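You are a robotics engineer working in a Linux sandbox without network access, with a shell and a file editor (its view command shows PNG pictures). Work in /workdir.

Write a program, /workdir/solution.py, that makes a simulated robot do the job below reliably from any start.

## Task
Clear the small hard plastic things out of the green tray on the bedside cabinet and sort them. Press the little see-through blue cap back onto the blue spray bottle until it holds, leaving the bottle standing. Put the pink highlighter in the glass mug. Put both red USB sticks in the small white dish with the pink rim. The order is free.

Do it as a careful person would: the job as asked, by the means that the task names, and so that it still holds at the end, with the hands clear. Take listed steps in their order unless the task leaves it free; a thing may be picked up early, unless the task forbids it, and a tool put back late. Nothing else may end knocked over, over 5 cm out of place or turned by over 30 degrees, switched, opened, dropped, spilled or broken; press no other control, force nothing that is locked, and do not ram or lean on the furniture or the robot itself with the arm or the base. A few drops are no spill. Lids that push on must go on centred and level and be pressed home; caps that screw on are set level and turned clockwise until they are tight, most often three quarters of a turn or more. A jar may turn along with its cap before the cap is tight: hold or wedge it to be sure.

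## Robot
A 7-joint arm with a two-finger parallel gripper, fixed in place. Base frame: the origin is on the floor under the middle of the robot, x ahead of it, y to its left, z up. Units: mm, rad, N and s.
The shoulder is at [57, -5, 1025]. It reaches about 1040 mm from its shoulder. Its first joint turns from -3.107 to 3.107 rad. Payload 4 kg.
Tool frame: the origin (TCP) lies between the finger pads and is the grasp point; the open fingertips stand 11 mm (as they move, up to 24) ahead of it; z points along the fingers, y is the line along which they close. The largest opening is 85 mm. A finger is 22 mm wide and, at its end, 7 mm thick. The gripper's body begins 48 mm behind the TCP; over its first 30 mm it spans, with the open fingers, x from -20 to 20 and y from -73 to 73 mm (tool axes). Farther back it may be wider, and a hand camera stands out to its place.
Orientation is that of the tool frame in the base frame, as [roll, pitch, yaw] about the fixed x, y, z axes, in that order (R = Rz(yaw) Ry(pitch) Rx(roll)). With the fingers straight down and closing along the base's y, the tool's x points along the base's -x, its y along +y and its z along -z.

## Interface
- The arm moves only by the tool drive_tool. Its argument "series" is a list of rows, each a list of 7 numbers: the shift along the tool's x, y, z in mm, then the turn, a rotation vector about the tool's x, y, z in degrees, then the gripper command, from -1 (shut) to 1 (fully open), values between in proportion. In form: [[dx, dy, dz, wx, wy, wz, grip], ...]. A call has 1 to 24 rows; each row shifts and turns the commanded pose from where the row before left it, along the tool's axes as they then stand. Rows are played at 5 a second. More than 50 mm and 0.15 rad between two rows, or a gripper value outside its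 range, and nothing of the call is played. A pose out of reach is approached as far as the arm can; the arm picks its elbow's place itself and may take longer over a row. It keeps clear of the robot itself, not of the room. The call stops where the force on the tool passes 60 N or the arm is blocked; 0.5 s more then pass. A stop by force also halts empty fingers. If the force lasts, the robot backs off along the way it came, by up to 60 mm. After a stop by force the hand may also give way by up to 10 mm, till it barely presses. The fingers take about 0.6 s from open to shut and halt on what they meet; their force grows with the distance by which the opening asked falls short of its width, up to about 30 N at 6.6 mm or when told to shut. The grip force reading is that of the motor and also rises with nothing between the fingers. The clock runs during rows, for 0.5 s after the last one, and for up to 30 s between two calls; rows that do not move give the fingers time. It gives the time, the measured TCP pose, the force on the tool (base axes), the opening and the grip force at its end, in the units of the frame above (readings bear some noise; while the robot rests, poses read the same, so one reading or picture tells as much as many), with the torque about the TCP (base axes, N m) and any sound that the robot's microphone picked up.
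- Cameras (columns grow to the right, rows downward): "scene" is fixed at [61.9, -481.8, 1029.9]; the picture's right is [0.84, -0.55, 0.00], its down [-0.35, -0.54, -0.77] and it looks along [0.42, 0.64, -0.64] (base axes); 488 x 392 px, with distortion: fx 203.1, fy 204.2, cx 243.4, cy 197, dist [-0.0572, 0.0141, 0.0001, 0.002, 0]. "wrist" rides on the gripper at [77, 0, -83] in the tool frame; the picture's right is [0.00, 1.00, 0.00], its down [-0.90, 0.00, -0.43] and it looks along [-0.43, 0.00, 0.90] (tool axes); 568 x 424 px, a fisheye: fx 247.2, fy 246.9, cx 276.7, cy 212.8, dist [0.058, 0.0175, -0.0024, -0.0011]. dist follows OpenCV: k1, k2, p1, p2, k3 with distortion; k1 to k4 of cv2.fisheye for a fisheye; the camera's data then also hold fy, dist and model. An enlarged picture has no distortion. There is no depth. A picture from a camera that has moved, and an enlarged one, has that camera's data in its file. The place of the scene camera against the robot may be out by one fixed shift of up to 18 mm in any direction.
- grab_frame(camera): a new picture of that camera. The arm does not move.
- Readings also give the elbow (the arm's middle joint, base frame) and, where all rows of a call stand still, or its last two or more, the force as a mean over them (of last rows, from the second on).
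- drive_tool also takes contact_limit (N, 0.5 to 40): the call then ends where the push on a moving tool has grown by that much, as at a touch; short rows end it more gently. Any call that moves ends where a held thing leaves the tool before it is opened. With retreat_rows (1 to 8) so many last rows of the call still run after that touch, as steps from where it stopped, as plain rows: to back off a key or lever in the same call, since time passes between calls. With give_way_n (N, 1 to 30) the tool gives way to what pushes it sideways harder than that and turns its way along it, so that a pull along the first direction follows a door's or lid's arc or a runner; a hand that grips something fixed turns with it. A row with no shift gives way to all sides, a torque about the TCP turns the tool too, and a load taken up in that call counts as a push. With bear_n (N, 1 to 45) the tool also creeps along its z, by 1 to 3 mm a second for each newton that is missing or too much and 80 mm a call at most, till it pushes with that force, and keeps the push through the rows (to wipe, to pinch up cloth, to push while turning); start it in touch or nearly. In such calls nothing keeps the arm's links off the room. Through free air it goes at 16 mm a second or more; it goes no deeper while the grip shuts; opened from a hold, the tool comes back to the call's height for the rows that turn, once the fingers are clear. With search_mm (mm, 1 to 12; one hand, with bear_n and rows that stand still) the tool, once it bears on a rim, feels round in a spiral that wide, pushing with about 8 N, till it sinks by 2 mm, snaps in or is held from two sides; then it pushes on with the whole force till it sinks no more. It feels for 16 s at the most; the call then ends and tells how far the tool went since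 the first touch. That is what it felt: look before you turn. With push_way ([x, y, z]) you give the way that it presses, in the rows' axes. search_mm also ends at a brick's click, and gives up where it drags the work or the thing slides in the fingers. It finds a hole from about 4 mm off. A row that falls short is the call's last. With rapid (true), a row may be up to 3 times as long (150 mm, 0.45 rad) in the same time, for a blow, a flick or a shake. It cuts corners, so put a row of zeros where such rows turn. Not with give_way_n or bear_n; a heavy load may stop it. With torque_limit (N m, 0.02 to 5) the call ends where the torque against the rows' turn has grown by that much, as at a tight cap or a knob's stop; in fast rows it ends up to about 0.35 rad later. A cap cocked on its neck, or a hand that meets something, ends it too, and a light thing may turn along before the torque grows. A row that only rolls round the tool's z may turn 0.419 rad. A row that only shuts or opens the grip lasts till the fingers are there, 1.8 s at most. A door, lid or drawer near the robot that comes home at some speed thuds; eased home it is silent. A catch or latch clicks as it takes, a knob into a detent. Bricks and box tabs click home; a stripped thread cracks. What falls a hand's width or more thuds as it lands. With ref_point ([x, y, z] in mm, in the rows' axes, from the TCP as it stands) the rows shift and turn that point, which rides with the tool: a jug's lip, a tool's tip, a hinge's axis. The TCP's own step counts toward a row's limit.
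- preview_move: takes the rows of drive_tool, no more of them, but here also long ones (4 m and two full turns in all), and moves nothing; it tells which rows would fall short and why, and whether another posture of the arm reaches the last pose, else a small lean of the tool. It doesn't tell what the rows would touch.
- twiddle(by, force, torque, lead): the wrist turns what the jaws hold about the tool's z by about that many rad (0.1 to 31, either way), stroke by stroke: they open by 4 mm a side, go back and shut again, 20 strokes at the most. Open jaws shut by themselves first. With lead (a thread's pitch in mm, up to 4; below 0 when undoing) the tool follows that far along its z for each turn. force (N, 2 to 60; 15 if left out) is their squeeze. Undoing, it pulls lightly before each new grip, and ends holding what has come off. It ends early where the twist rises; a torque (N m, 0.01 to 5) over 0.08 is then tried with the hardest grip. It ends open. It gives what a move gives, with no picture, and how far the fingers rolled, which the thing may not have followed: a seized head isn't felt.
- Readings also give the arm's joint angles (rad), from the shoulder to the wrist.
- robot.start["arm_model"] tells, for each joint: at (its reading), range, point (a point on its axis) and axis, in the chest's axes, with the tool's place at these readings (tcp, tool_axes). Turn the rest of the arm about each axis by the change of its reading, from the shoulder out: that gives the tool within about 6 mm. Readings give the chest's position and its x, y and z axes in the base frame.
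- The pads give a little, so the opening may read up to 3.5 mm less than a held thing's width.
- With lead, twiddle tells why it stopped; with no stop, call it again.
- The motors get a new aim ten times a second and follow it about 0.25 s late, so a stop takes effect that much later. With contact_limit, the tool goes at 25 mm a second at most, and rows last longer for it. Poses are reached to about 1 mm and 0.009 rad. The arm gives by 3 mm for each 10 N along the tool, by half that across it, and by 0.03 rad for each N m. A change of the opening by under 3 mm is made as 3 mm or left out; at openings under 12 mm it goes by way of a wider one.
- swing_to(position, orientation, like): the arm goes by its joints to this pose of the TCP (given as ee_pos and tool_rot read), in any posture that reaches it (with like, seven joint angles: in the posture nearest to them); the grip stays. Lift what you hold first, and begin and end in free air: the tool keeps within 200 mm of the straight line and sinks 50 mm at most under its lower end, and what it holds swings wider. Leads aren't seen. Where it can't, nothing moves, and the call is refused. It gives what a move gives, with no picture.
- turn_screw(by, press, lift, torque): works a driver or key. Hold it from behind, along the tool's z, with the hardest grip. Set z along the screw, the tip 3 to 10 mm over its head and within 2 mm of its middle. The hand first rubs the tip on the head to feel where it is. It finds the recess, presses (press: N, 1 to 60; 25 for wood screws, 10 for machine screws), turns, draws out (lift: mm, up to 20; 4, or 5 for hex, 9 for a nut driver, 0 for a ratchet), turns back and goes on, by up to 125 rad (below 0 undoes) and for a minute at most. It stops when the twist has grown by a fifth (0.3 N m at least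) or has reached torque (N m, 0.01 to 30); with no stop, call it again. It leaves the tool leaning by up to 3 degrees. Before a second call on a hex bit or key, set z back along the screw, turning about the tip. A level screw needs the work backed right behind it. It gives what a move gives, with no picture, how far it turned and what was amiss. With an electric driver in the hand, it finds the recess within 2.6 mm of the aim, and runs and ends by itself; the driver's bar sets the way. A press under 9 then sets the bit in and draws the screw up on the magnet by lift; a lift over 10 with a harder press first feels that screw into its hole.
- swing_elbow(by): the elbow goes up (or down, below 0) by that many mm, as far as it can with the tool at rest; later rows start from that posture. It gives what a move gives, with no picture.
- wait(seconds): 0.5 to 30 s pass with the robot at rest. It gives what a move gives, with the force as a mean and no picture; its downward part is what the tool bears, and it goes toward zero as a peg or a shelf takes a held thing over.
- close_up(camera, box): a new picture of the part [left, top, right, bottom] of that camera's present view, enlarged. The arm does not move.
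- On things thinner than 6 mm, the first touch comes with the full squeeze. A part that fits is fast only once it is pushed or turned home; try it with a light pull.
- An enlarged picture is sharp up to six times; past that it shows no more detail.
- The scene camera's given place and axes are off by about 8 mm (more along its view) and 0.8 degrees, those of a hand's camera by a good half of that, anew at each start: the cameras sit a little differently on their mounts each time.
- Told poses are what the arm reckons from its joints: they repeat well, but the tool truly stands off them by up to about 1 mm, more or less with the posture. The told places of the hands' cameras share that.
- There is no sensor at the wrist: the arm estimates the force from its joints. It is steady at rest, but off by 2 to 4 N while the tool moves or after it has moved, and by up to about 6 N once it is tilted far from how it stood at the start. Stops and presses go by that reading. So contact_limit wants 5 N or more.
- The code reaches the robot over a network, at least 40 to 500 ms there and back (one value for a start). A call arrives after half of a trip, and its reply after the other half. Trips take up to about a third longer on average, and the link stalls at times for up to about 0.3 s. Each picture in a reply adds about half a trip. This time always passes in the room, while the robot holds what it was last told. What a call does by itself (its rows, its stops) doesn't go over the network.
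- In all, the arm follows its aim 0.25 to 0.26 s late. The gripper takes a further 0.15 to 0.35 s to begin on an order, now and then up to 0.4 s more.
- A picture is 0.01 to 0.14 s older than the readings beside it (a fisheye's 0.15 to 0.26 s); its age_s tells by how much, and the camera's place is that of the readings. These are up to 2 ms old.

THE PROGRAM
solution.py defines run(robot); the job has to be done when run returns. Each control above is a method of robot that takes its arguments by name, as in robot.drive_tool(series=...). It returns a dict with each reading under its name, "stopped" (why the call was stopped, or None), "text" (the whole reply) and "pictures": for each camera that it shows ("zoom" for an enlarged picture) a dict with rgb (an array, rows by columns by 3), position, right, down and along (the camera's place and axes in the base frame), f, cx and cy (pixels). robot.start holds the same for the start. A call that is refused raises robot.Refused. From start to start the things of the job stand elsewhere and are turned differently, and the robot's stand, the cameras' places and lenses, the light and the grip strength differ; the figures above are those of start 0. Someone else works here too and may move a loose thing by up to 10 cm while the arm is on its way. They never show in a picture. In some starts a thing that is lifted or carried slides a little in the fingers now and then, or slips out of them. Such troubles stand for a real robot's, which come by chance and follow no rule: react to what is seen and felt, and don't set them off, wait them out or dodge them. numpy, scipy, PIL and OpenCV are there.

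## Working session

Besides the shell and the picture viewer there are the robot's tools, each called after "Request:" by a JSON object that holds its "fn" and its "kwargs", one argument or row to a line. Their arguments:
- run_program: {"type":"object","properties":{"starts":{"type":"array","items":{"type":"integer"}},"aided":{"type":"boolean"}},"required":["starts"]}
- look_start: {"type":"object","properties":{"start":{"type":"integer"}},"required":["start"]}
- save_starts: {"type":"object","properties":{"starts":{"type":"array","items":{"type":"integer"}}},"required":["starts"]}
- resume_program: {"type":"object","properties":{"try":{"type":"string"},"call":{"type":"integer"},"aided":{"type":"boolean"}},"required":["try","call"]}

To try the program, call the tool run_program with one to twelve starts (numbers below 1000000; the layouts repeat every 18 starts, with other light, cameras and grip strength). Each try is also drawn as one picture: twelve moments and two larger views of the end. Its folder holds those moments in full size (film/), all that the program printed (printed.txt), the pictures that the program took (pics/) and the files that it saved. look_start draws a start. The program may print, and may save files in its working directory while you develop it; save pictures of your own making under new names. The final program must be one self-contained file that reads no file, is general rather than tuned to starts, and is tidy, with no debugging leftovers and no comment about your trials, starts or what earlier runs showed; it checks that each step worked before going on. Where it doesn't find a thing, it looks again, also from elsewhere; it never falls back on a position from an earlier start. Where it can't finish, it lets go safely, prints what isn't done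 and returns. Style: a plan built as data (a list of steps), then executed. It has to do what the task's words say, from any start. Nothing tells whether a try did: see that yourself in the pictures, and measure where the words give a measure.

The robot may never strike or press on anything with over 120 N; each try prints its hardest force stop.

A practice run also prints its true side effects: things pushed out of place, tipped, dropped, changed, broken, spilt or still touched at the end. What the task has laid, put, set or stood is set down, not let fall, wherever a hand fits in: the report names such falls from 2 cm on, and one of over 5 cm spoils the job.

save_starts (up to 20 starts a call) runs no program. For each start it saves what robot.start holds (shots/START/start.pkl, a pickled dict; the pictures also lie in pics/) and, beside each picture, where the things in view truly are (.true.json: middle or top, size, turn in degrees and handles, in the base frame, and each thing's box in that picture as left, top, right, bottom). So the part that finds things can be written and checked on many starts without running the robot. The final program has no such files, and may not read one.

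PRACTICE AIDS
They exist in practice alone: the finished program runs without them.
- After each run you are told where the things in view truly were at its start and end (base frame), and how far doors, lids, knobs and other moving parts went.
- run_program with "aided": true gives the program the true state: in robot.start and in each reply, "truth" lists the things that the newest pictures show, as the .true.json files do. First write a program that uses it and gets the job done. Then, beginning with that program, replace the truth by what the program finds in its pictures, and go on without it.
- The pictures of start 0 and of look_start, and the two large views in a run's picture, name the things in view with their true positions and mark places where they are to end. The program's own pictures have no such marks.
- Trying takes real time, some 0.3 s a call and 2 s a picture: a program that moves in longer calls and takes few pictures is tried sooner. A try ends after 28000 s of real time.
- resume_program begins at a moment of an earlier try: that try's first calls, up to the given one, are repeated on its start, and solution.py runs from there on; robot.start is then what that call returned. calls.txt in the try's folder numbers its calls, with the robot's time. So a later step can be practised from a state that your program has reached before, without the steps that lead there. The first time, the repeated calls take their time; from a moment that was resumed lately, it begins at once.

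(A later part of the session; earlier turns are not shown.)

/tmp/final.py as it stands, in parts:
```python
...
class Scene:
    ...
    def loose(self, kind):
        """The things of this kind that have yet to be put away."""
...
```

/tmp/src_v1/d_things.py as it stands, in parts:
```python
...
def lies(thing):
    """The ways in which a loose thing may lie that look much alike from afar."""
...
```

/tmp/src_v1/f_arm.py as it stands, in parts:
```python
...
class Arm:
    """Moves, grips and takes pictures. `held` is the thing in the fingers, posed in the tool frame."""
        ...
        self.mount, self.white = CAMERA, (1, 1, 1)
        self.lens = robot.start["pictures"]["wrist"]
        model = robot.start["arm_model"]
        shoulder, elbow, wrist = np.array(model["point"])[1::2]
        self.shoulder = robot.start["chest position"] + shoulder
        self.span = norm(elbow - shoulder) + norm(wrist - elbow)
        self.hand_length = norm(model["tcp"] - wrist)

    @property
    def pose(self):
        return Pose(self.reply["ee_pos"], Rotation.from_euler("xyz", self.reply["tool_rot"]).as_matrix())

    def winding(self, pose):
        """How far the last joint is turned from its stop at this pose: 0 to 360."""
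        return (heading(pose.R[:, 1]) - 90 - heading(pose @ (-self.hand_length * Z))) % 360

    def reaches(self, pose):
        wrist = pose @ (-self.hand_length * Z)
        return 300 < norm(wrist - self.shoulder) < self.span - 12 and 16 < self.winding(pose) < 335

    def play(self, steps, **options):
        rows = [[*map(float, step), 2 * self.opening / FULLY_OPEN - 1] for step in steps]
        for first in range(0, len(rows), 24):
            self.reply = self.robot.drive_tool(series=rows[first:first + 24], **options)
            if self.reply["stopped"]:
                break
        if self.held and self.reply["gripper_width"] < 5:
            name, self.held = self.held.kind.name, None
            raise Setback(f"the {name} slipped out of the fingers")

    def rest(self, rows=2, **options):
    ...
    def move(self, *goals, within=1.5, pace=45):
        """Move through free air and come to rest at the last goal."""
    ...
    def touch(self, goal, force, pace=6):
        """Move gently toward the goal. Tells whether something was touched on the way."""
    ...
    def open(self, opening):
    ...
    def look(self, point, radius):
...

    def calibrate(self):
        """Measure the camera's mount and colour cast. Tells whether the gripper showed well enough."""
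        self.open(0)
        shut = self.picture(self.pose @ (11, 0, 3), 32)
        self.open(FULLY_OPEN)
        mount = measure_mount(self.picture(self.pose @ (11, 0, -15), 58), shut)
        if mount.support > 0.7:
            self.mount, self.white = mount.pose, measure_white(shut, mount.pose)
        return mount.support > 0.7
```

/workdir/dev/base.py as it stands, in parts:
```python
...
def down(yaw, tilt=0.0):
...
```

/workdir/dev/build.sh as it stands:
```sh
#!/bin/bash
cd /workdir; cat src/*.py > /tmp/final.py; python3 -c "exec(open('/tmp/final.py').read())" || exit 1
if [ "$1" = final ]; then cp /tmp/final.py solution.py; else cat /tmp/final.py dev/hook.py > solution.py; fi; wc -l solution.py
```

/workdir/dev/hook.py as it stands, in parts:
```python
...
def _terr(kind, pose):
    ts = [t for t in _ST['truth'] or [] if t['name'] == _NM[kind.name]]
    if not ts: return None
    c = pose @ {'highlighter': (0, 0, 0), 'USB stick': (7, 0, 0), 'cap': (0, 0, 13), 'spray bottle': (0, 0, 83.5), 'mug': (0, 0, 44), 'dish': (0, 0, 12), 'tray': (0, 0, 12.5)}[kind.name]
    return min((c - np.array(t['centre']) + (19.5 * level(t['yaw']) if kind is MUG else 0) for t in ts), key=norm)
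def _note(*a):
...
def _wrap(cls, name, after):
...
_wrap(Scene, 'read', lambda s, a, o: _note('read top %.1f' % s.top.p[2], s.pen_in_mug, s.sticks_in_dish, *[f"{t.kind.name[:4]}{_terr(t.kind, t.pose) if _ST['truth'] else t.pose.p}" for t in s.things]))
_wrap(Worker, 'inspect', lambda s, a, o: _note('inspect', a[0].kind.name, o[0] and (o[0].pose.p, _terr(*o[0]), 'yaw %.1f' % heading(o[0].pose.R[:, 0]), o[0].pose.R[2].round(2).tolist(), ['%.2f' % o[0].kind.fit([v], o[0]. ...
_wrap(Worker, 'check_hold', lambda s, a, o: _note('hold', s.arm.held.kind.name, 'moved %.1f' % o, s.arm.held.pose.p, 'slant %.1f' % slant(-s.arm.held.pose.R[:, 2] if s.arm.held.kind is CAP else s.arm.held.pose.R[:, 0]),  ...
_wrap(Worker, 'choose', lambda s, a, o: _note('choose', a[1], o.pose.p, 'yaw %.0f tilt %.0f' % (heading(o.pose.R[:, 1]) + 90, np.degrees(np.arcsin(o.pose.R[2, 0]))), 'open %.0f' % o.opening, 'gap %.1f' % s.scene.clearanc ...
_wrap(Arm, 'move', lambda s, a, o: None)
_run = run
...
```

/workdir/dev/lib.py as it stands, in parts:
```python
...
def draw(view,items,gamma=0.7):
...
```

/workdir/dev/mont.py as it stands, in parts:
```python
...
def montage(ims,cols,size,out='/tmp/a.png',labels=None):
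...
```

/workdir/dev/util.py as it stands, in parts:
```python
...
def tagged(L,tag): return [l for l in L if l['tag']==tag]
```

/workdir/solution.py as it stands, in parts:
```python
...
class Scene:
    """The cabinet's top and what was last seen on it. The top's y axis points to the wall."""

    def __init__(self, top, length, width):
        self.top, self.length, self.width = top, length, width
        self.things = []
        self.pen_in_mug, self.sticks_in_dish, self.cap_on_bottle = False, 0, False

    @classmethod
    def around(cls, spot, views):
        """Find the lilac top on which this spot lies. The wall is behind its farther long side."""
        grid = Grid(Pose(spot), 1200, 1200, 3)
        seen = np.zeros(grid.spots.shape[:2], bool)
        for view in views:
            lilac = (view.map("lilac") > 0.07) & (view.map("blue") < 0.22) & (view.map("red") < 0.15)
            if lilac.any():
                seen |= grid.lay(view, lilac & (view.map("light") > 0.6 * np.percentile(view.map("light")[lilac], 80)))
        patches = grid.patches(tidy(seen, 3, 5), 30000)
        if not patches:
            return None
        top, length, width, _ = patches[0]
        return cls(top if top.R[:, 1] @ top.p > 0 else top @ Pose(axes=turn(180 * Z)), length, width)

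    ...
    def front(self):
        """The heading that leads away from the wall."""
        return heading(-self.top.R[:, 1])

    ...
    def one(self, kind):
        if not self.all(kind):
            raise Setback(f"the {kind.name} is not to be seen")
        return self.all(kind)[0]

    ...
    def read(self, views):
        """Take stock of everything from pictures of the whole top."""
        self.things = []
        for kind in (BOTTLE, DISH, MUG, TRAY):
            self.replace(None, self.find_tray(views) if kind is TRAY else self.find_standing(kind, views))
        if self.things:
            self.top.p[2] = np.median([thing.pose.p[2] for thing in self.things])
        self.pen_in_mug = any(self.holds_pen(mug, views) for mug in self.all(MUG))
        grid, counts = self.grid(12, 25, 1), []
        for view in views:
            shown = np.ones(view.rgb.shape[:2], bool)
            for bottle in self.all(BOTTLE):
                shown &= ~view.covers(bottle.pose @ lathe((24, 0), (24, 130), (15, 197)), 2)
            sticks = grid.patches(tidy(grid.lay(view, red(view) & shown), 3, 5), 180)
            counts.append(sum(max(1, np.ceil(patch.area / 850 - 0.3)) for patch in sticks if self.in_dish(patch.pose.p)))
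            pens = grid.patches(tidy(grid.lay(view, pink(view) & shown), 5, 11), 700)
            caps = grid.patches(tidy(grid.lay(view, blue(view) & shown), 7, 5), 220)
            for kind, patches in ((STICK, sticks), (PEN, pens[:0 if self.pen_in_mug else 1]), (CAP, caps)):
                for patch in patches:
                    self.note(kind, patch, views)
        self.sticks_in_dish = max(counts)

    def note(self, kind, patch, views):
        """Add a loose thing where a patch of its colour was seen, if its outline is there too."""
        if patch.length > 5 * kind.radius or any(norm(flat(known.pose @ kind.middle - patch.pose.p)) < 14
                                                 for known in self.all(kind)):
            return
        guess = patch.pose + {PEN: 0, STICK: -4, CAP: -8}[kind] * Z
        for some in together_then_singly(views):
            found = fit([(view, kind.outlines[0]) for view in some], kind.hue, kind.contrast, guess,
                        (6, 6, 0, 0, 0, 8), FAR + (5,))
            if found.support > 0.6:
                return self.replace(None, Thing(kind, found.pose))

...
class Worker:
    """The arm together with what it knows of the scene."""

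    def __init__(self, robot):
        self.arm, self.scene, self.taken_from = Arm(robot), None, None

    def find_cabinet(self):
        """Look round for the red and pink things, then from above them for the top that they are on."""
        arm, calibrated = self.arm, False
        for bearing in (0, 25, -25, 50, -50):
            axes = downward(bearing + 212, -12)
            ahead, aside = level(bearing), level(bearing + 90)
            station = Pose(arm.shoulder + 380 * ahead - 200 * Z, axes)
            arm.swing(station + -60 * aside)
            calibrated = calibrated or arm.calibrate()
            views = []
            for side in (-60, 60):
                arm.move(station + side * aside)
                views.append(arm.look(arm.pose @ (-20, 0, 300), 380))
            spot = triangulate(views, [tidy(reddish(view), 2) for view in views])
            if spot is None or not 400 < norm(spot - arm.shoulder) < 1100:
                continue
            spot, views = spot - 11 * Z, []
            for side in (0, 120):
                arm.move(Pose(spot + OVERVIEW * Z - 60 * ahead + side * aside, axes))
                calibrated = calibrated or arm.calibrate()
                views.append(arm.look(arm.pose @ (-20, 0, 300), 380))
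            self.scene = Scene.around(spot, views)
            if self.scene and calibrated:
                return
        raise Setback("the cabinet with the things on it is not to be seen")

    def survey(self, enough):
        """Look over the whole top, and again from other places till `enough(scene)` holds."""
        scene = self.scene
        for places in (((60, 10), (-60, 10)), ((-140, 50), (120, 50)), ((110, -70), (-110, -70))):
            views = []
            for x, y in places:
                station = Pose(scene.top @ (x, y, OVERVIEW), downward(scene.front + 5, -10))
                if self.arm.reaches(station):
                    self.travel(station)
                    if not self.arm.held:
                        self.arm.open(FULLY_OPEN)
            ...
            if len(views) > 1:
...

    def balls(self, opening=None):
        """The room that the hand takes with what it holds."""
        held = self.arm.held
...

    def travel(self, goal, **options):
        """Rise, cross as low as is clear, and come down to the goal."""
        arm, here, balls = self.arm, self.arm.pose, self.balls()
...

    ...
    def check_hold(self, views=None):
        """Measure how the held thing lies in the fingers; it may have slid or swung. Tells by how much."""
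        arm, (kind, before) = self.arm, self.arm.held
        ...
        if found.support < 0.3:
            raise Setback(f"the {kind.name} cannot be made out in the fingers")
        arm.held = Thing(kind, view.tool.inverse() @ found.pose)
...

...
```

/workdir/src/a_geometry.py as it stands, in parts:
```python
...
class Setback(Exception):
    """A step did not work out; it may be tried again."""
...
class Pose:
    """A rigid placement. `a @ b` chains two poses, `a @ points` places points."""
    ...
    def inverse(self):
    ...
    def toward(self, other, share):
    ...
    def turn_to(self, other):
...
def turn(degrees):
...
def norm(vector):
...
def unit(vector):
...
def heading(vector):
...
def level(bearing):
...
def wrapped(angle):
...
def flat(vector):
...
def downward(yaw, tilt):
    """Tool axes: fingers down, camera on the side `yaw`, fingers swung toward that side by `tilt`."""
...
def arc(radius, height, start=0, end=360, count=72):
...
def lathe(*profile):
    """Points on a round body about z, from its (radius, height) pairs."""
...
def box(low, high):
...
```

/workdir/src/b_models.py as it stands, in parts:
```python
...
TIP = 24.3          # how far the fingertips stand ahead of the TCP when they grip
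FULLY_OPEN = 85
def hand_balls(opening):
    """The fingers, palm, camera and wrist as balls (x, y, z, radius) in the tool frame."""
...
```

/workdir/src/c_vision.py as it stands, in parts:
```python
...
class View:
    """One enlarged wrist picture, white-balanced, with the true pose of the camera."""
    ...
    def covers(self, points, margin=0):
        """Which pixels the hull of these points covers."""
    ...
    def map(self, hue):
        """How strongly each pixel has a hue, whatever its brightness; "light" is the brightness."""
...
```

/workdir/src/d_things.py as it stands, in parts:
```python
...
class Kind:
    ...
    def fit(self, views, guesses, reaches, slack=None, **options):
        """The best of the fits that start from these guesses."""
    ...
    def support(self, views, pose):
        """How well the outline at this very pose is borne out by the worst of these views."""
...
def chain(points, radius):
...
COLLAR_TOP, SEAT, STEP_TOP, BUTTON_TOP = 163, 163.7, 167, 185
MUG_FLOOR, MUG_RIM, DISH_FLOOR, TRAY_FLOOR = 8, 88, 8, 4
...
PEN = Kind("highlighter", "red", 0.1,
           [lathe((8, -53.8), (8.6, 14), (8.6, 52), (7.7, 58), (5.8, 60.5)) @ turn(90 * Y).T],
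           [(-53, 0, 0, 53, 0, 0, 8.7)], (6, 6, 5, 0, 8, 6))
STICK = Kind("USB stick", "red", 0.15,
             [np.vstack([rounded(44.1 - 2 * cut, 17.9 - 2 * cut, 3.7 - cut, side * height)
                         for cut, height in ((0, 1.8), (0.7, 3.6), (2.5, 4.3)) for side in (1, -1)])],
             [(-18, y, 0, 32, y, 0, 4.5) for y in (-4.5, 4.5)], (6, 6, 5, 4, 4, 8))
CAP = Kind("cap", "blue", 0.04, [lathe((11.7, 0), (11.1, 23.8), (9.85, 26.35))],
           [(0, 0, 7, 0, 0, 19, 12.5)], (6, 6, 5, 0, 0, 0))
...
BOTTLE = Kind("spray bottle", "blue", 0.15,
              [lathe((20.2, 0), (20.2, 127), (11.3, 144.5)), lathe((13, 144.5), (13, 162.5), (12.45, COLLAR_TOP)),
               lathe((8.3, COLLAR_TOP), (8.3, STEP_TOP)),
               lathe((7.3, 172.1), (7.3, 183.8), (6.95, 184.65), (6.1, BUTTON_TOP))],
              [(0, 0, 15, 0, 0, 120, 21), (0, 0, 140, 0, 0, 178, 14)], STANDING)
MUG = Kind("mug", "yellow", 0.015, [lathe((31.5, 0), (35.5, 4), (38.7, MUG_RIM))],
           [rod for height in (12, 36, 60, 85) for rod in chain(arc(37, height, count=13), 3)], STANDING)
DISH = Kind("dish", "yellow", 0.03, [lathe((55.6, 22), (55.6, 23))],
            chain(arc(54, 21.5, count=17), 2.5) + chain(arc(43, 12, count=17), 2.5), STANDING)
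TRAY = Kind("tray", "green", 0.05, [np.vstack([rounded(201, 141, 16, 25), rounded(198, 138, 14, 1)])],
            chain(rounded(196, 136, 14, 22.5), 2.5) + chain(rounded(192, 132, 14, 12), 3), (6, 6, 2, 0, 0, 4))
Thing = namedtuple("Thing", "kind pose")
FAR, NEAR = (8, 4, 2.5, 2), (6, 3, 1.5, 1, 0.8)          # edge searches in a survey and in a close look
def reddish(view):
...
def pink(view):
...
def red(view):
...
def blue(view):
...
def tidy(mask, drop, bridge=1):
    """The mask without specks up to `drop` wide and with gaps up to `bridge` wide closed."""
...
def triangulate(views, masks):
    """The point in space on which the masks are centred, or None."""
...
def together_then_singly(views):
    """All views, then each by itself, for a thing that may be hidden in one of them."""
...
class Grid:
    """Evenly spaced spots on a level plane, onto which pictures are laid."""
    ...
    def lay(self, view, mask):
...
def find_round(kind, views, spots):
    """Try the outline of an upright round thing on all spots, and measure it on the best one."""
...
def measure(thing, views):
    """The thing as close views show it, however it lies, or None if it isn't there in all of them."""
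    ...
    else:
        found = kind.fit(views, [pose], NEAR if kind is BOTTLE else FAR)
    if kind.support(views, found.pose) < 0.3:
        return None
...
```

```bash
cd /workdir; python3 - <<'E'
def sub(f,a,b):
    s=open(f).read(); assert a in s,(f,a); open(f,'w').write(s.replace(a,b,1))
sub('src/d_things.py','if kind.support(views, found.pose) < 0.3:','if kind.support(views, found.pose) < (0.6 if kind is BOTTLE else 0.3):')
sub('src/f_arm.py','''        if self.held and self.reply["gripper_width"] < 5:''','''        if self.held and "left the tool" in str(self.reply["stopped"]):
            self.reply = self.robot.wait(seconds=1)
        if self.held and self.reply["gripper_width"] < 5:''')
sub('src/f_arm.py','''    def calibrate(self):''','''    def look_down(self):
        """A picture of all that lies under the hand."""
        return self.look(self.pose @ (-20, 0, 300), 380)

    def calibrate(self):''')
sub('src/f_arm.py','''    def winding(self, pose):''','''    @property
    def width(self):
        return self.reply["gripper_width"]

    def winding(self, pose):''')
sub('src/f_arm.py','if self.held and self.reply["gripper_width"] < 5:','if self.held and self.width < 5:')
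E
cat > src/e_scene.py <<'E'
# ---------------------------------------------------------------- the scene

class Scene:
    """The cabinet's top and what was last seen on it. The top's y axis points to the wall."""

    def __init__(self, top, length, width):
        self.top, self.length, self.width = top, length, width
        self.things = []
        self.pen_in_mug, self.sticks_in_dish, self.cap_on_bottle = False, 0, False

    @classmethod
    def around(cls, spot, views):
        """Find the lilac top on which this spot lies. The wall is behind its farther long side."""
        grid = Grid(Pose(spot), 1200, 1200, 3)
        seen = np.zeros(grid.spots.shape[:2], bool)
        for view in views:
            light = view.map("light")
            lilac = (view.map("lilac") > 0.07) & (view.map("blue") < 0.22) & (view.map("red") < 0.15)
            if lilac.any():
                seen |= grid.lay(view, lilac & (light > 0.6 * np.percentile(light[lilac], 80)))
        patches = grid.patches(tidy(seen, 3, 5), 30000)
        if not patches:
            return None
        top, length, width, _ = patches[0]
        return cls(top if top.R[:, 1] @ top.p > 0 else top @ Pose(axes=turn(180 * Z)), length, width)

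    @property
    def front(self):
        """The heading that leads away from the wall."""
        return heading(-self.top.R[:, 1])

    def grid(self, height, margin, spacing):
        return Grid(self.top + height * Z, self.length + 2 * margin, self.width + 2 * margin, spacing)

    def all(self, kind):
        return [thing for thing in self.things if thing.kind is kind]

    def free(self, kind):
        """The things of this kind, but for those that have been put away in the dish."""
        return [thing for thing in self.all(kind) if kind is not STICK or not self.in_dish(thing.pose.p)]

    def in_dish(self, point):
        return any(norm(flat(point - dish.pose.p)) < 45 for dish in self.all(DISH))

    def replace(self, old, new=None):
        self.things = [thing for thing in self.things if thing is not old] + [new] * (new is not None)

    def find_standing(self, kind, views):
        spots = self.grid(0, 0, 4).spots.reshape(-1, 3)
        for other in self.things:
            if kind is MUG and other.kind in (DISH, BOTTLE):
                spots = spots[norm(flat(spots - other.pose.p)) > 50]
        return next(filter(None, (find_round(kind, some, spots) for some in together_then_singly(views))), None)

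    def find_tray(self, views):
        grid = self.grid(12, -5, 2)
        green = np.all([grid.lay(view, view.map("green") > 0.06) for view in views], axis=0)
        for patch in grid.patches(tidy(green, 3, 9), 9000)[:2]:
            found = TRAY.fit(views, [patch.pose + -12 * Z], (14,) + FAR)
            if found.support > 0.4:
                return Thing(TRAY, found.pose)
        return next(iter(self.all(TRAY)), None)

    def read(self, views):
        """Take stock of everything from pictures of the whole top."""
        self.things = list(filter(None, [self.find_tray(views)]))
        for kind in (BOTTLE, DISH, MUG):
            self.replace(None, self.find_standing(kind, views))
        if self.things:
            self.top.p[2] = np.median([thing.pose.p[2] for thing in self.things])
        self.pen_in_mug = any(self.holds_pen(mug, views) for mug in self.all(MUG))
        self.sticks_in_dish = 0
        for view in views:
            sticks = self.patches(view, red(view), 3, 5, 180)
            pens = [] if self.pen_in_mug else self.patches(view, pink(view), 5, 11, 700)[:1]
            caps = [] if self.cap_on_bottle else self.patches(view, blue(view), 7, 5, 220)
            for kind, patches in ((STICK, sticks), (PEN, pens), (CAP, caps)):
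                for patch in patches:
                    self.note(kind, patch, views)
            areas = [patch.area for patch in sticks if self.in_dish(patch.pose.p)]
            self.sticks_in_dish = max(self.sticks_in_dish, sum(1 + (area > 1100) for area in areas))

    def patches(self, view, mask, drop, bridge, smallest):
        """Where a picture's mask, less the bottle, falls on the top or in the dish."""
        for bottle in self.all(BOTTLE):
            mask = mask & ~view.covers(bottle.pose @ lathe((24, 0), (24, 130), (15, 197)), 2)
        grid, reach = self.grid(12, 25, 1), (self.length / 2, self.width / 2)
        return [patch for patch in grid.patches(tidy(grid.lay(view, mask), drop, bridge), smallest)
                if np.all(abs(self.top.inverse() @ patch.pose.p)[:2] < reach) or self.in_dish(patch.pose.p)]

    def note(self, kind, patch, views):
        """Add a loose thing where a patch of its colour was seen, if its outline is there too."""
        known = [norm(flat(thing.pose @ kind.middle - patch.pose.p)) < 14 for thing in self.all(kind)]
        if any(known) or patch.length > 5 * kind.radius:
            return
        floor = DISH_FLOOR if self.in_dish(patch.pose.p) else TRAY_FLOOR
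        guess = patch.pose + (floor - 12 - kind.points[:, 2].min()) * Z
        for some in together_then_singly(views):
            sights = [(view, kind.outlines[0]) for view in some]
            found = fit(sights, kind.hue, kind.contrast, guess, (6, 6, 0, 0, 0, 8), FAR + (5,))
            if found.support > 0.6:
                self.replace(None, Thing(kind, found.pose))
                return

    @staticmethod
    def holds_pen(mug, views):
        room = mug.pose @ lathe((36, 0), (40, MUG_RIM), (65, 135))
        middle = triangulate(views, [tidy(pink(view), 2) & view.covers(room) for view in views])
        return middle is not None and norm(flat(middle - mug.pose.p)) < 45 and 35 < middle[2] - mug.pose.p[2] < 115

    def clearance(self, balls, poses, ignoring=None):
        """The least gap between these balls, at any of these tool poses, and what is known to be there:
        the wall, the bed beside the cabinet's far end, the top (which fingertips may near), the things."""
        centres = np.vstack([pose @ balls[:, :3] for pose in poses])
        radii = np.tile(balls[:, 3], len(poses))
        x, y, z = (self.top.inverse() @ centres).T
        far_end = np.sign(self.top.R[:, 0] @ self.top.p)
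        gaps = [self.width / 2 - y, self.length / 2 + 35 - far_end * x, np.where(radii >= 13, z - 5, np.inf)]
        for thing in self.things:
            if thing is not ignoring:
                rods = thing.kind.rods
                if thing.kind is MUG and self.pen_in_mug:
                    rods = np.vstack([rods, chain(arc(42, 112, count=13), 12)])
                start, along = thing.pose @ rods[:, :3], (rods[:, 3:6] - rods[:, :3]) @ thing.pose.R.T
                offsets = centres[:, None] - start
                share = np.clip(np.sum(offsets * along, axis=2) / np.sum(along ** 2, axis=1), 0, 1)
                gaps.append(np.min(norm(offsets - share[..., None] * along) - rods[:, 6], axis=1))
        return np.min(np.array(gaps) - radii)


E
cat > src/g_worker.py <<'E'
# ---------------------------------------------------------------- looking and lining up

Way = namedtuple("Way", "cost pose opening")        # a tool pose for working on a thing; low cost is best

# How a thing is come at: the height from which it is measured, the height and radius of the part looked
# at, the sideways offsets of the two looks, and the room that the hand should have there.
Approach = namedtuple("Approach", "hover height radius sides room")
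APPROACHES = {
    PEN: Approach(65, 0, 85, (45, 0), 5),
    STICK: Approach(65, 0, 50, (45, 0), 5),
    CAP: Approach(65, 13, 42, (45, 0), 5),
    MUG: Approach(100, 55, 90, (45, 0), 12),
    DISH: Approach(38, 22, 80, (30, 0), 3),
    BOTTLE: Approach(44, 165, 36, (25, -25), 15),
    TRAY: Approach(45, 12, 140, (45, 0), 8),
}
OVERVIEW = 320


class Worker:
    """The arm together with what it knows of the scene."""

    def __init__(self, robot):
        self.arm, self.scene = Arm(robot), None

    def find_cabinet(self):
        """Look round for the red and pink things, then from above them for the top that they are on."""
        arm, calibrated = self.arm, False
        for bearing in (0, 25, -25, 50, -50):
            axes = downward(bearing + 212, -12)
            ahead, aside = level(bearing), level(bearing + 90)
            station = Pose(arm.shoulder + 380 * ahead - 200 * Z, axes)
            arm.swing(station + -60 * aside)
            calibrated = calibrated or arm.calibrate()
            views = []
            for side in (-60, 60):
                arm.move(station + side * aside)
                views.append(arm.look_down())
            spot = triangulate(views, [tidy(reddish(view), 2) for view in views])
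            if spot is None or not 400 < norm(spot - arm.shoulder) < 1100:
                continue
            spot, views = spot - 11 * Z, []
            for side in (0, 120):
                arm.move(Pose(spot + OVERVIEW * Z - 60 * ahead + side * aside, axes))
                calibrated = calibrated or arm.calibrate()
                views.append(arm.look_down())
            self.scene = Scene.around(spot, views)
            if self.scene and calibrated:
                return
        raise Setback("the cabinet with the things on it is not to be seen")

    def survey(self, enough):
        """Look over the whole top, and again from other places till `enough(scene)` holds."""
        arm, scene = self.arm, self.scene
        for places in (((60, 10), (-60, 10)), ((-140, 50), (120, 50)), ((110, -70), (-110, -70))):
            stations = [Pose(scene.top @ (x, y, OVERVIEW), downward(scene.front + 5, -10)) for x, y in places]
            if not all(map(arm.reaches, stations)):
                continue
            views = []
            for station in sorted(stations, key=lambda pose: norm(pose.p - arm.pose.p)):
                self.travel(station)
                if not arm.held:
                    arm.open(FULLY_OPEN)
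                views.append(arm.look(scene.top @ (0, 20, 30), 0.72 * scene.length))
            scene.read(views)
            if not (enough(scene) or scene.all(CAP) or scene.cap_on_bottle or arm.held):
                self.look_for_cap_on_bottle()
            if enough(scene):
                return

    def look_for_cap_on_bottle(self):
        """See whether the cap is down on its seat, or only rests on the bottle and so is still loose."""
        def ways(bottle):
            return [Way(abs(swing) / 20, Pose(bottle.pose @ (0, 0, BUTTON_TOP + 12), axes), FULLY_OPEN)
                    for swing in range(-90, 180, 10) for axes in [downward(self.scene.front + swing, -15)]]

        if not self.scene.all(BOTTLE):
            return
        bottle, way = self.choose(BOTTLE, ways)
        bottle, views = self.inspect(bottle, way.pose)
        if bottle:
            guesses = [bottle.pose + height * Z for height in (SEAT, STEP_TOP, STEP_TOP + 3)]
            cap = CAP.fit(views, guesses, NEAR[2:], (1, 1, 2, 3, 3, 0))
            if cap.support > 0.4:
                self.scene.cap_on_bottle = cap.pose.p[2] - bottle.pose.p[2] < (SEAT + STEP_TOP) / 2
                self.scene.replace(None, None if self.scene.cap_on_bottle else Thing(CAP, cap.pose))

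    def balls(self, opening=None):
        """The room that the hand takes with what it holds."""
        hand, held = hand_balls(opening or self.arm.width), self.arm.held
        if not held:
            return hand
        load = held.kind.balls()
        return np.vstack([hand, np.column_stack([held.pose @ load[:, :3], load[:, 3]])])

    def travel(self, goal):
        """Rise, cross as low as is clear, and come down to the goal."""
        arm, scene, here, balls = self.arm, self.scene, self.arm.pose, self.balls()
        wound = arm.winding(goal) - arm.winding(here)
        lowest = max(here.p[2], goal.p[2])
        for height in np.arange(lowest, max(scene.top.p[2] + OVERVIEW, lowest + 1), 30):
            route = [pose + (height - pose.p[2]) * Z for pose in (here, goal)]
            room = np.clip(scene.clearance(balls, route) - 2, 4, 15)
            if abs(wound) > 130:
                yaw = heading(here.R[:, 1]) + 90 + wound / 2
                route.insert(1, Pose((route[0].p + route[1].p) / 2, downward(yaw, 0)))
            poses = [a.toward(b, share) for a, b in zip(route, route[1:]) for share in np.linspace(0, 1, 25)]
            if scene.clearance(balls, poses) > room:
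                break
        arm.move(*route, goal)

    def choose(self, kind, ways, near=None):
        """The best thing of this kind and way to it that the arm can come down to without touching."""
        def extra(way):
            return min(norm(near.turn_to(way.pose)) / 6 + norm(near.p - way.pose.p) / 10, 3) if near else 0

        hover, room = APPROACHES[kind].hover, APPROACHES[kind].room
        options = [(way.cost + extra(way), thing, way) for thing in self.scene.free(kind) for way in ways(thing)]
        best, least = None, np.inf
        for cost, thing, way in sorted(options, key=lambda option: option[0]):
            descent = [way.pose + share * hover * Z for share in (0, 0.1, 0.22, 0.4, 0.62, 1)]
            if cost < least and self.arm.reaches(descent[0]) and self.arm.reaches(descent[-1]):
                gap = self.scene.clearance(self.balls(way.opening), descent, ignoring=thing)
                cost += 10 * max(1 - gap / room, 0)
                if gap > -1.5 and cost < least:
                    best, least = (thing, way), cost
        if best is None:
            raise Setback(f"there is no room for the hand at the {kind.name}" if options
                          else f"the {kind.name} is not to be seen")
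        return best

    def inspect(self, thing, goal):
        """Measure a thing from two places above the goal, and note where it is now."""
        arm, (hover, height, radius, sides, _) = self.arm, APPROACHES[thing.kind]
        station = goal + hover * Z

        def merit(across):
            aside = station + sides[0] * across
            room = self.scene.clearance(self.balls(), [aside])
            return arm.reaches(aside), min(room, 20), across @ (arm.pose.p - station.p)

        across, views = max(station.R[:, 1], -station.R[:, 1], key=merit), []
        for side in sides:
            self.travel(station + side * across)
            views.append(arm.look(thing.pose @ (height * Z), radius))
        seen = measure(thing, views)
        self.scene.replace(thing, seen)
        return seen, views

    def line_up(self, kind, ways):
        """Go above the best of the `ways(thing)` to a thing of this kind, and measure the thing and
        the hold from there, till the choice stands. Gives the thing and the way."""
        seen = goal = None
        for _ in range(6):
            if not self.scene.free(kind):
                self.survey(lambda scene: scene.free(kind))
            thing, way = self.choose(kind, ways, near=goal)
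            if thing is seen and norm(way.pose.p - goal.p) < 18 and norm(goal.turn_to(way.pose)) < 10:
                return thing, way
            goal = way.pose
            if not self.arm.held:
                self.arm.open(way.opening)
            seen, _ = self.inspect(thing, goal)
            if self.arm.held:
                self.check_hold()
            if not seen:
                self.survey(lambda scene: scene.free(kind))
        raise Setback(f"the hand could not be lined up with the {kind.name}")

    def check_hold(self):
        """Measure how the held thing lies in the fingers; it may have slid or swung."""
        arm, (kind, before) = self.arm, self.arm.held
        view = arm.look(arm.pose @ (before @ kind.middle), kind.radius + 15)
        pads = Pose((0, 0, TIP - 7))
        slack, reaches = ((4, 4, 4, 6, 6, 0), NEAR + (0.5,)) if kind is CAP else ((6, 3, 0.5, 6, 6, 6), NEAR)
        pivot = before.inverse() @ pads.p
        found = kind.fit([view], [view.tool @ before], reaches[1:], slack, pivot=pivot)
        if found.support < 0.6:
            guesses = [view.tool @ (pads @ Pose(axes=turn(swing * Y)) @ pads.inverse() @ before + slide * Z)
                       for swing in (0, -10, 10, -22, 22, -36, 36, -50) for slide in (0, 5, 10)]
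            found = kind.fit([view], guesses, reaches, slack, pivot=pivot)
        if found.support < 0.3:
            arm.rest()
            raise Setback(f"the {kind.name} cannot be made out in the fingers")
        arm.held = Thing(kind, view.tool.inverse() @ found.pose)


E
cat > src/h_skills.py <<'E'
# ---------------------------------------------------------------- taking and putting

GRIP_WIDTHS = {PEN: (12, 19), STICK: (6.5, 21), CAP: (20, 25.5)}


def slant(axis):
    """How far a direction in the tool frame leans from the fingers' way toward the camera's side."""
    return np.degrees(np.arctan2(axis[0], axis[2]))


def fingertips(opening):
    return box((-11, -opening / 2 - 6, TIP), (11, opening / 2 + 6, TIP))


def grasp(cost, point, depth, yaw, tilt, opening, lean=0):
    """The way that has the fingertips on both sides of the point, and this far down past it."""
    axes = turn(lean * level(yaw)) @ downward(yaw, tilt)
    lowest = (fingertips(opening) @ axes.T)[:, 2].min()
    return Way(cost, Pose(point - flat(TIP * axes[:, 2]) - (depth + lowest) * Z, axes), opening)


def pen_grasps(pen, front):
    """Near one end and from aslant, so that the other end can be made to point down."""
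    for end, shift, tilt, lean, gap in product((1, -1), (33, 27, 39, 20), (35, 28, 42), (0, -8, 8), (14, 8)):
        along = end * pen.R[:, 0]
        cost = (end < 0) + abs(shift - 33) / 6 + abs(tilt - 35) / 7 + abs(lean) / 2 + (14 - gap) / 4
        yield grasp(cost, pen.p - shift * along, 6.5, heading(along), tilt, 17 + gap, lean)


def stick_grasps(stick, front):
    """Across the red part, whether it lies flat or on its edge."""
    width, depth = (17, 3) if abs(stick.R[2, 2]) > 0.7 else (9, 6)
    for end, shift, tilt, lean, gap in product((1, -1), (3, -3, 9, -9), (12, 22, 2, -12, 32), (0, -8, 8), (14, 8)):
        cost = (end < 0) + abs(shift - 3) / 6 + abs(tilt - 12) / 7 + abs(lean) / 2 + (14 - gap) / 4
        yield grasp(cost, stick @ (shift * X), depth, heading(end * stick.R[:, 0]), tilt, width + gap, lean)


def cap_grasps(cap, front):
    """From above if it stands. If it has fallen over, from so far aslant that it can be given a quarter turn."""
    middle, mouth = cap @ CAP.middle, -cap.R[:, 2]
    if abs(mouth[2]) > 0.7:
        tilts, depth = ((-15, -24), 7.7) if mouth[2] < 0 else ((45, -45), 10)
        for swing, tilt, opening in product(range(-180, 180, 15), tilts, (44, 33)):
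            cost = abs(swing) / 30 + (tilt != tilts[0]) * 2 + (44 - opening) / 6
            yield grasp(cost, middle, depth, front + swing, tilt, opening)
        return
    for end, tilt, opening in product((1, -1), (45, 0, -20, 20), (40, 32)):
        cost = (tilt != 45) * 15 + abs(tilt) / 20 + (40 - opening) / 6
        yield grasp(cost, middle + 2 * mouth, 8.5, heading(end * mouth), end * tilt, opening)


def pick(worker, kind):
    """Take up the loose thing of this kind that is easiest to get at, and see how it is held."""
    arm, grasps = worker.arm, {PEN: pen_grasps, STICK: stick_grasps, CAP: cap_grasps}[kind]
    thing, way = worker.line_up(kind, lambda thing: grasps(thing.pose, worker.scene.front))
    arm.open(way.opening)
    arm.move(way.pose + 30 * Z, within=0.8)
    if arm.touch(way.pose, 8):
        if arm.pose.p[2] > way.pose.p[2] + 4:
            raise Setback(f"the fingers met something above the {kind.name}")
        arm.move(arm.pose + 1.5 * Z, within=3)
    arm.open(0)
    if not GRIP_WIDTHS[kind][0] < arm.width < GRIP_WIDTHS[kind][1]:
        arm.open(way.opening)
        raise Setback(f"the fingers did not close on the {kind.name}")
    worker.scene.replace(thing)
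    in_tool = arm.pose.inverse() @ thing.pose
    arm.held = Thing(kind, in_tool + -(in_tool @ kind.middle)[1] * Y)
    arm.move(arm.pose + 45 * Z, within=3, pace=20)
    worker.check_hold()


def resting(arm, spot, axes):
    """The tool pose with these axes that has the held thing centred on the spot and just down on it."""
    kind, pose = arm.held
    balls = kind.balls()
    centres = pose @ balls[:, :3] @ axes.T
    points = np.vstack([pose @ kind.points, fingertips(0)]) @ axes.T
    lowest = min(points[:, 2].min(), centres[:, 2].min() - 4)
    return Pose(spot - flat(centres.mean(axis=0)) - lowest * Z, axes)


def lower(arm, way, hover, early):
    """Come down till the held thing touches, and let go, unless the touch is more than `early` too high."""
    arm.move(way.pose + max(arm.pose.p[2] - way.pose.p[2], hover) * Z, way.pose + hover * Z)
    arm.touch(way.pose + -8 * Z, 5, pace=6)
    if arm.pose.p[2] > way.pose.p[2] + early:
        arm.move(way.pose + hover * Z, within=3)
        raise Setback(f"the {arm.held.kind.name} met something on its way down")
    arm.open(way.opening)


def stand_in_mug(worker):
    """Lower the held highlighter into the mug till it touches the bottom, and let it lean."""
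    arm = worker.arm

    def ways(mug):
        pen = arm.held.pose
        along = pen.R[:, 0] * np.sign(pen.R[:, 0] @ (pen.p - TIP * Z))
        for swing in range(-90, 180, 15):
            axes = downward(worker.scene.front + swing, np.clip(15 - slant(along), -45, 0))
            bottom = mug.pose.p + MUG_FLOOR * Z + 40 * flat(axes @ along)
            yield Way(abs(swing) / 30, Pose(bottom - axes @ (pen.p + 60 * along), axes), 30)

    lower(arm, worker.line_up(MUG, ways)[1], APPROACHES[MUG].hover, early=20)
    arm.move(arm.pose + (20 * Z - 70 * arm.pose.R[:, 2]), within=3)


def lay_in_dish(worker):
    """Set the held USB stick down in the dish, to one side, which leaves room for the other."""
    arm = worker.arm

    def ways(dish):
        along = arm.held.pose.R[:, 0]
        tilt = np.clip(90 - slant(along * np.sign(along[0])), -20, 35)
        for swing, side in product(range(-180, 180, 15), (15, -15, 19, -19, 24, -24, 30, -30)):
            axes = downward(heading(arm.pose.R[:, 1]) + 90 + swing, tilt)
            spot = dish.pose.p + DISH_FLOOR * Z + side * axes[:, 1]
            yield Way(abs(swing) / 45 + abs(side) / 2, resting(arm, spot, axes), arm.width + 7)

    lower(arm, worker.line_up(DISH, ways)[1], 22, early=14)
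    arm.move(arm.pose + 70 * Z, within=3)


def set_down(worker):
    """Set the held thing on a free part of the tray; the cap upright, if the wrist can turn that far,
    or else on its side with its closed end toward the robot, from where it can be turned further."""
    arm, (kind, pose) = worker.arm, worker.arm.held
    axis = -pose.R[:, 2] if kind is CAP else pose.R[:, 0]

    def ways(tray):
        for lie, yaw, x, y in product((0, 90, -90), range(0, 360, 15), (0, -50, 50), (0, -35, 35)):
            tilt = wrapped(lie - slant(axis))
            if abs(tilt) < 55 and (lie or kind is CAP):
                axes = downward(yaw, np.clip(tilt, -48, 48))
                cost = abs(wrapped(yaw - heading(arm.pose.R[:, 1]) - 90)) / 90 + (abs(x) + abs(y)) / 30
                if lie and kind is CAP:
                    cost += 20 - 8 * (axes @ axis) @ unit(flat(tray.pose.p))
                yield Way(cost, resting(arm, tray.pose @ (x, y, TRAY_FLOOR), axes), arm.width + 12)

    _, way = worker.choose(TRAY, ways)
    worker.travel(way.pose + APPROACHES[TRAY].hover * Z)
    lower(arm, way, 25, early=15)
    arm.move(arm.pose + 60 * Z, within=3)


def press_on_bottle(worker):
    """Centre the held cap over the spray button, lower it onto its seat and press till it snaps."""
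    arm = worker.arm

    def ways(bottle):
        for swing in range(-90, 180, 10):
            axes = downward(worker.scene.front + swing, -slant(-arm.held.pose.R[:, 2]))
            yield Way(abs(swing) / 20, Pose(bottle.pose.p + COLLAR_TOP * Z - axes @ arm.held.pose.p, axes), 40)

    def rim_at(height):
        return way.pose + (height - COLLAR_TOP) * Z

    if not -5 < slant(-arm.held.pose.R[:, 2]) < 33:
        set_down(worker)
        return
    bottle, way = worker.line_up(BOTTLE, ways)
    arm.move(rim_at(BUTTON_TOP + 12), rim_at(BUTTON_TOP + 3), within=0.3)
    if arm.touch(rim_at(STEP_TOP + 3), 5, pace=1.5):
        arm.move(rim_at(BUTTON_TOP + 15), pace=8)
        raise Setback("the cap did not pass over the spray button")
    for offset in [0 * X] + [0.8 * level(bearing) for bearing in (0, 180, 60, 240, 120, 300)]:
        arm.move(rim_at(STEP_TOP + 2) + offset, within=0.25, pace=4)
        arm.touch(rim_at(COLLAR_TOP - 4) + offset, 9, pace=1.5)
        if "snap" not in arm.reply["text"]:
            arm.rest(8, bear_n=12, push_way=(arm.pose.R.T @ -Z).tolist())
        if "snap" in arm.reply["text"]:
            break
    arm.move(rim_at(SEAT if "snap" in arm.reply["text"] else STEP_TOP), within=3)
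    arm.open(way.opening)
    arm.move(arm.pose + 50 * Z, within=3)


def withdraw(worker):
    """After a setback: put back what is held and lift the hand clear."""
    arm = worker.arm
    if arm.held:
        try:
            set_down(worker)
        except Setback as trouble:
            print(f"Setback: {trouble}.")
    if arm.held:
        arm.touch(arm.pose + (worker.scene.top.p[2] - arm.pose.p[2]) * Z, 5)
        arm.open(arm.width + 12)
    arm.move(arm.pose + max(worker.scene.top.p[2] + 130 - arm.pose.p[2], 40) * Z, within=3)


# ---------------------------------------------------------------- the plan

Step = namedtuple("Step", "goal take place put done")

PLAN = [
    Step("the highlighter is in the mug", PEN, MUG, stand_in_mug,
         lambda scene: scene.pen_in_mug),
    Step("one USB stick is in the dish", STICK, DISH, lay_in_dish,
         lambda scene: scene.sticks_in_dish >= 1),
    Step("both USB sticks are in the dish", STICK, DISH, lay_in_dish,
         lambda scene: scene.sticks_in_dish >= 2 and not scene.free(STICK)),
    Step("the cap is fast on the standing bottle", CAP, BOTTLE, press_on_bottle,
         lambda scene: scene.cap_on_bottle and scene.all(BOTTLE)),
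]
ROUNDS, TRIES = 3, 4


def carry_out(step, worker):
    """Try a step till a fresh survey shows it done, or the tries are used up."""
    def ready(scene):
        return step.done(scene) or (scene.free(step.take) and scene.all(step.place))

    if not ready(worker.scene):
        worker.survey(ready)
    for _ in range(TRIES):
        if step.done(worker.scene) or not ready(worker.scene):
            return
        try:
            pick(worker, step.take)
            step.put(worker)
        except Setback as trouble:
            print(f"Setback: {trouble}.")
            withdraw(worker)
        worker.survey(ready)


def run(robot):
    worker = Worker(robot)
    try:
        worker.find_cabinet()
        for step in PLAN * ROUNDS:
            carry_out(step, worker)
    except (Setback, robot.Refused) as trouble:
        print(f"Stopped: {trouble}.")
    left = [step.goal for step in PLAN if not (worker.scene and step.done(worker.scene))]
    print("Not achieved: " + "; ".join(left) + "." if left else "All done.")
E
python3 - <<'E'
s=open('/workdir/dev/hook.py').read()
i=s.index("_wrap(Worker, 'inspect'"); j=s.index("_wrap(Arm, 'move'")
s=s[:i]+'''_wrap(Worker, 'inspect', lambda s, a, o: _note('inspect', a[0].kind.name, o[0] and (o[0].pose.p, _terr(*o[0]), 'yaw %.1f' % heading(o[0].pose.R[:, 0]), o[0].pose.R[2].round(2).tolist(), ['%.2f' % o[0].kind.support([v], o[0].pose) for v in o[1]])))
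_wrap(Worker, 'check_hold', lambda s, a, o: _note('hold', s.arm.held.kind.name, s.arm.held.pose.p, 'slant %.1f' % slant(-s.arm.held.pose.R[:, 2] if s.arm.held.kind is CAP else s.arm.held.pose.R[:, 0]), _terr(s.arm.held.kind, s.arm.pose @ s.arm.held.pose), s.arm.width))
_wrap(Worker, 'choose', lambda s, a, o: _note('choose', a[0].name, o[1].pose.p, 'yaw %.0f tilt %.0f' % (heading(o[1].pose.R[:, 1]) + 90, np.degrees(np.arcsin(o[1].pose.R[2, 0]))), 'open %.0f' % o[1].opening, 'gap %.1f' % s.scene.clearance(s.balls(o[1].opening), [o[1].pose], o[0])))
_wrap(Worker, 'look_for_cap_on_bottle', lambda s, a, o: _note('cap on bottle', s.scene.cap_on_bottle, [t.pose.p for t in s.scene.all(CAP)]))
'''+s[j:]
s=s.replace("return min((c - np.array(t['centre'])","return min((c + k * pose.R[:, 0] - np.array(t['centre'])").replace("for t in ts), key=norm)","for t in ts for k in ((0, -14) if kind is STICK else (0,))), key=norm)")
s=s.replace("'mug': (0, 0, 44)","'mug': (0, 0, 44)")
open('/workdir/dev/hook.py','w').write(s)
E
dev/build.sh
cat > /tmp/t2.py <<'E'
import sys; sys.path.insert(0,'/workdir/dev')
from lib import *
L=pickle.load(open('/workdir/runs/012_start0/log.pkl','rb'))
m=tagged(L,'mount')[0]
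V={l['n']:View(l['pic'],Pose(m['p'],m['R']),m['white']) for l in tagged(L,'pic')}
sc=Scene.around(np.array([735,-95,472.]),[V[12],V[14]])
print(sc.top.p,sc.length,sc.width,sc.front)
for ns in ((16,18),(48,50),(75,77),(101,103),(105,107),(157,159)):
    sc.read([V[n] for n in ns]); print(ns,sc.pen_in_mug,sc.sticks_in_dish,[(t.kind.name[:4],t.pose.p.round()) for t in sc.things])
E
python3 /tmp/t2.py
```

```text
1214 solution.py
[731.9   38.62 472.  ] 482.6095275878906 375.4393615722656 -134.4838333129883
(16, 18) False 0 [('tray', array([ 752., -111.,  467.])), ('spra', array([744., 245., 471.])), ('dish', array([539.,  99., 476.])), ('mug', array([787., 165., 472.])), ('USB ', array([753., -73., 480.])), ('USB ', array([ 727., -128.,  480.])), ('high', array([ 739., -100.,  484.])), ('cap', array([ 791., -150.,  476.]))]
(48, 50) True 0 [('tray', array([ 752., -111.,  467.])), ('spra', array([744., 245., 471.])), ('dish', array([539.,  99., 476.])), ('mug', array([786., 166., 472.])), ('USB ', array([754., -73., 480.])), ('USB ', array([ 727., -128.,  480.])), ('cap', array([ 791., -150.,  476.]))]
(75, 77) True 1 [('tray', array([ 752., -112.,  466.])), ('spra', array([744., 245., 471.])), ('dish', array([539.,  99., 475.])), ('mug', array([786., 165., 472.])), ('USB ', array([ 726., -128.,  480.])), ('USB ', array([526.,  95., 484.])), ('cap', array([ 791., -150.,  475.]))]
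(101, 103) True 1 [('tray', array([ 752., -111.,  467.])), ('spra', array([744., 244., 472.])), ('dish', array([539.,  99., 475.])), ('mug', array([787., 166., 471.])), ('USB ', array([520.,  97., 484.])), ('cap', array([ 791., -150.,  476.]))]
(105, 107) True 1 [('tray', array([ 755., -111.,  470.])), ('dish', array([538., 100., 473.])), ('mug', array([785., 167., 471.])), ('USB ', array([524.,  96., 483.])), ('cap', array([ 792., -151.,  475.]))]
(157, 159) True 1 [('tray', array([ 752., -112.,  467.])), ('dish', array([539.,  99., 475.])), ('mug', array([787., 165., 471.])), ('USB ', array([520.,  97., 484.]))]
```

```bash
cd /workdir; cat >> /tmp/t2.py <<'E'
ims=[]
for ns in ((16,18),(105,107),(157,159)):
    vs=[V[n] for n in ns]
    f=BOTTLE.fit(vs,[Pose((745,245,472))],FAR); print(ns,f.pose.p,f.support,[BOTTLE.support([v],f.pose) for v in vs])
    sc.top.p[2]=472; t=sc.find_tray(vs)
    for v in vs: ims.append(draw(v,[(BOTTLE.outlines[0],Pose((745,245,472))),(TRAY.outlines[0],Pose((750,-113,472),turn(-45*Z)))]))
print(ims[0].shape)
montage(ims,3,560)
E
python3 /tmp/t2.py | tail -4
```

```text
(16, 18) [744.26 244.59 471.32] 0.5358649789029536 [np.float64(0.5040650406504065), np.float64(0.40869565217391307)]
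(105, 107) [743.83 244.64 471.08] 0.3811659192825112 [np.float64(0.4375), np.float64(0.1953125)]
(157, 159) [745.23 248.64 475.84] 0.3682008368200837 [np.float64(0.3467741935483871), np.float64(0.21551724137931033)]
(568, 568, 3)
```

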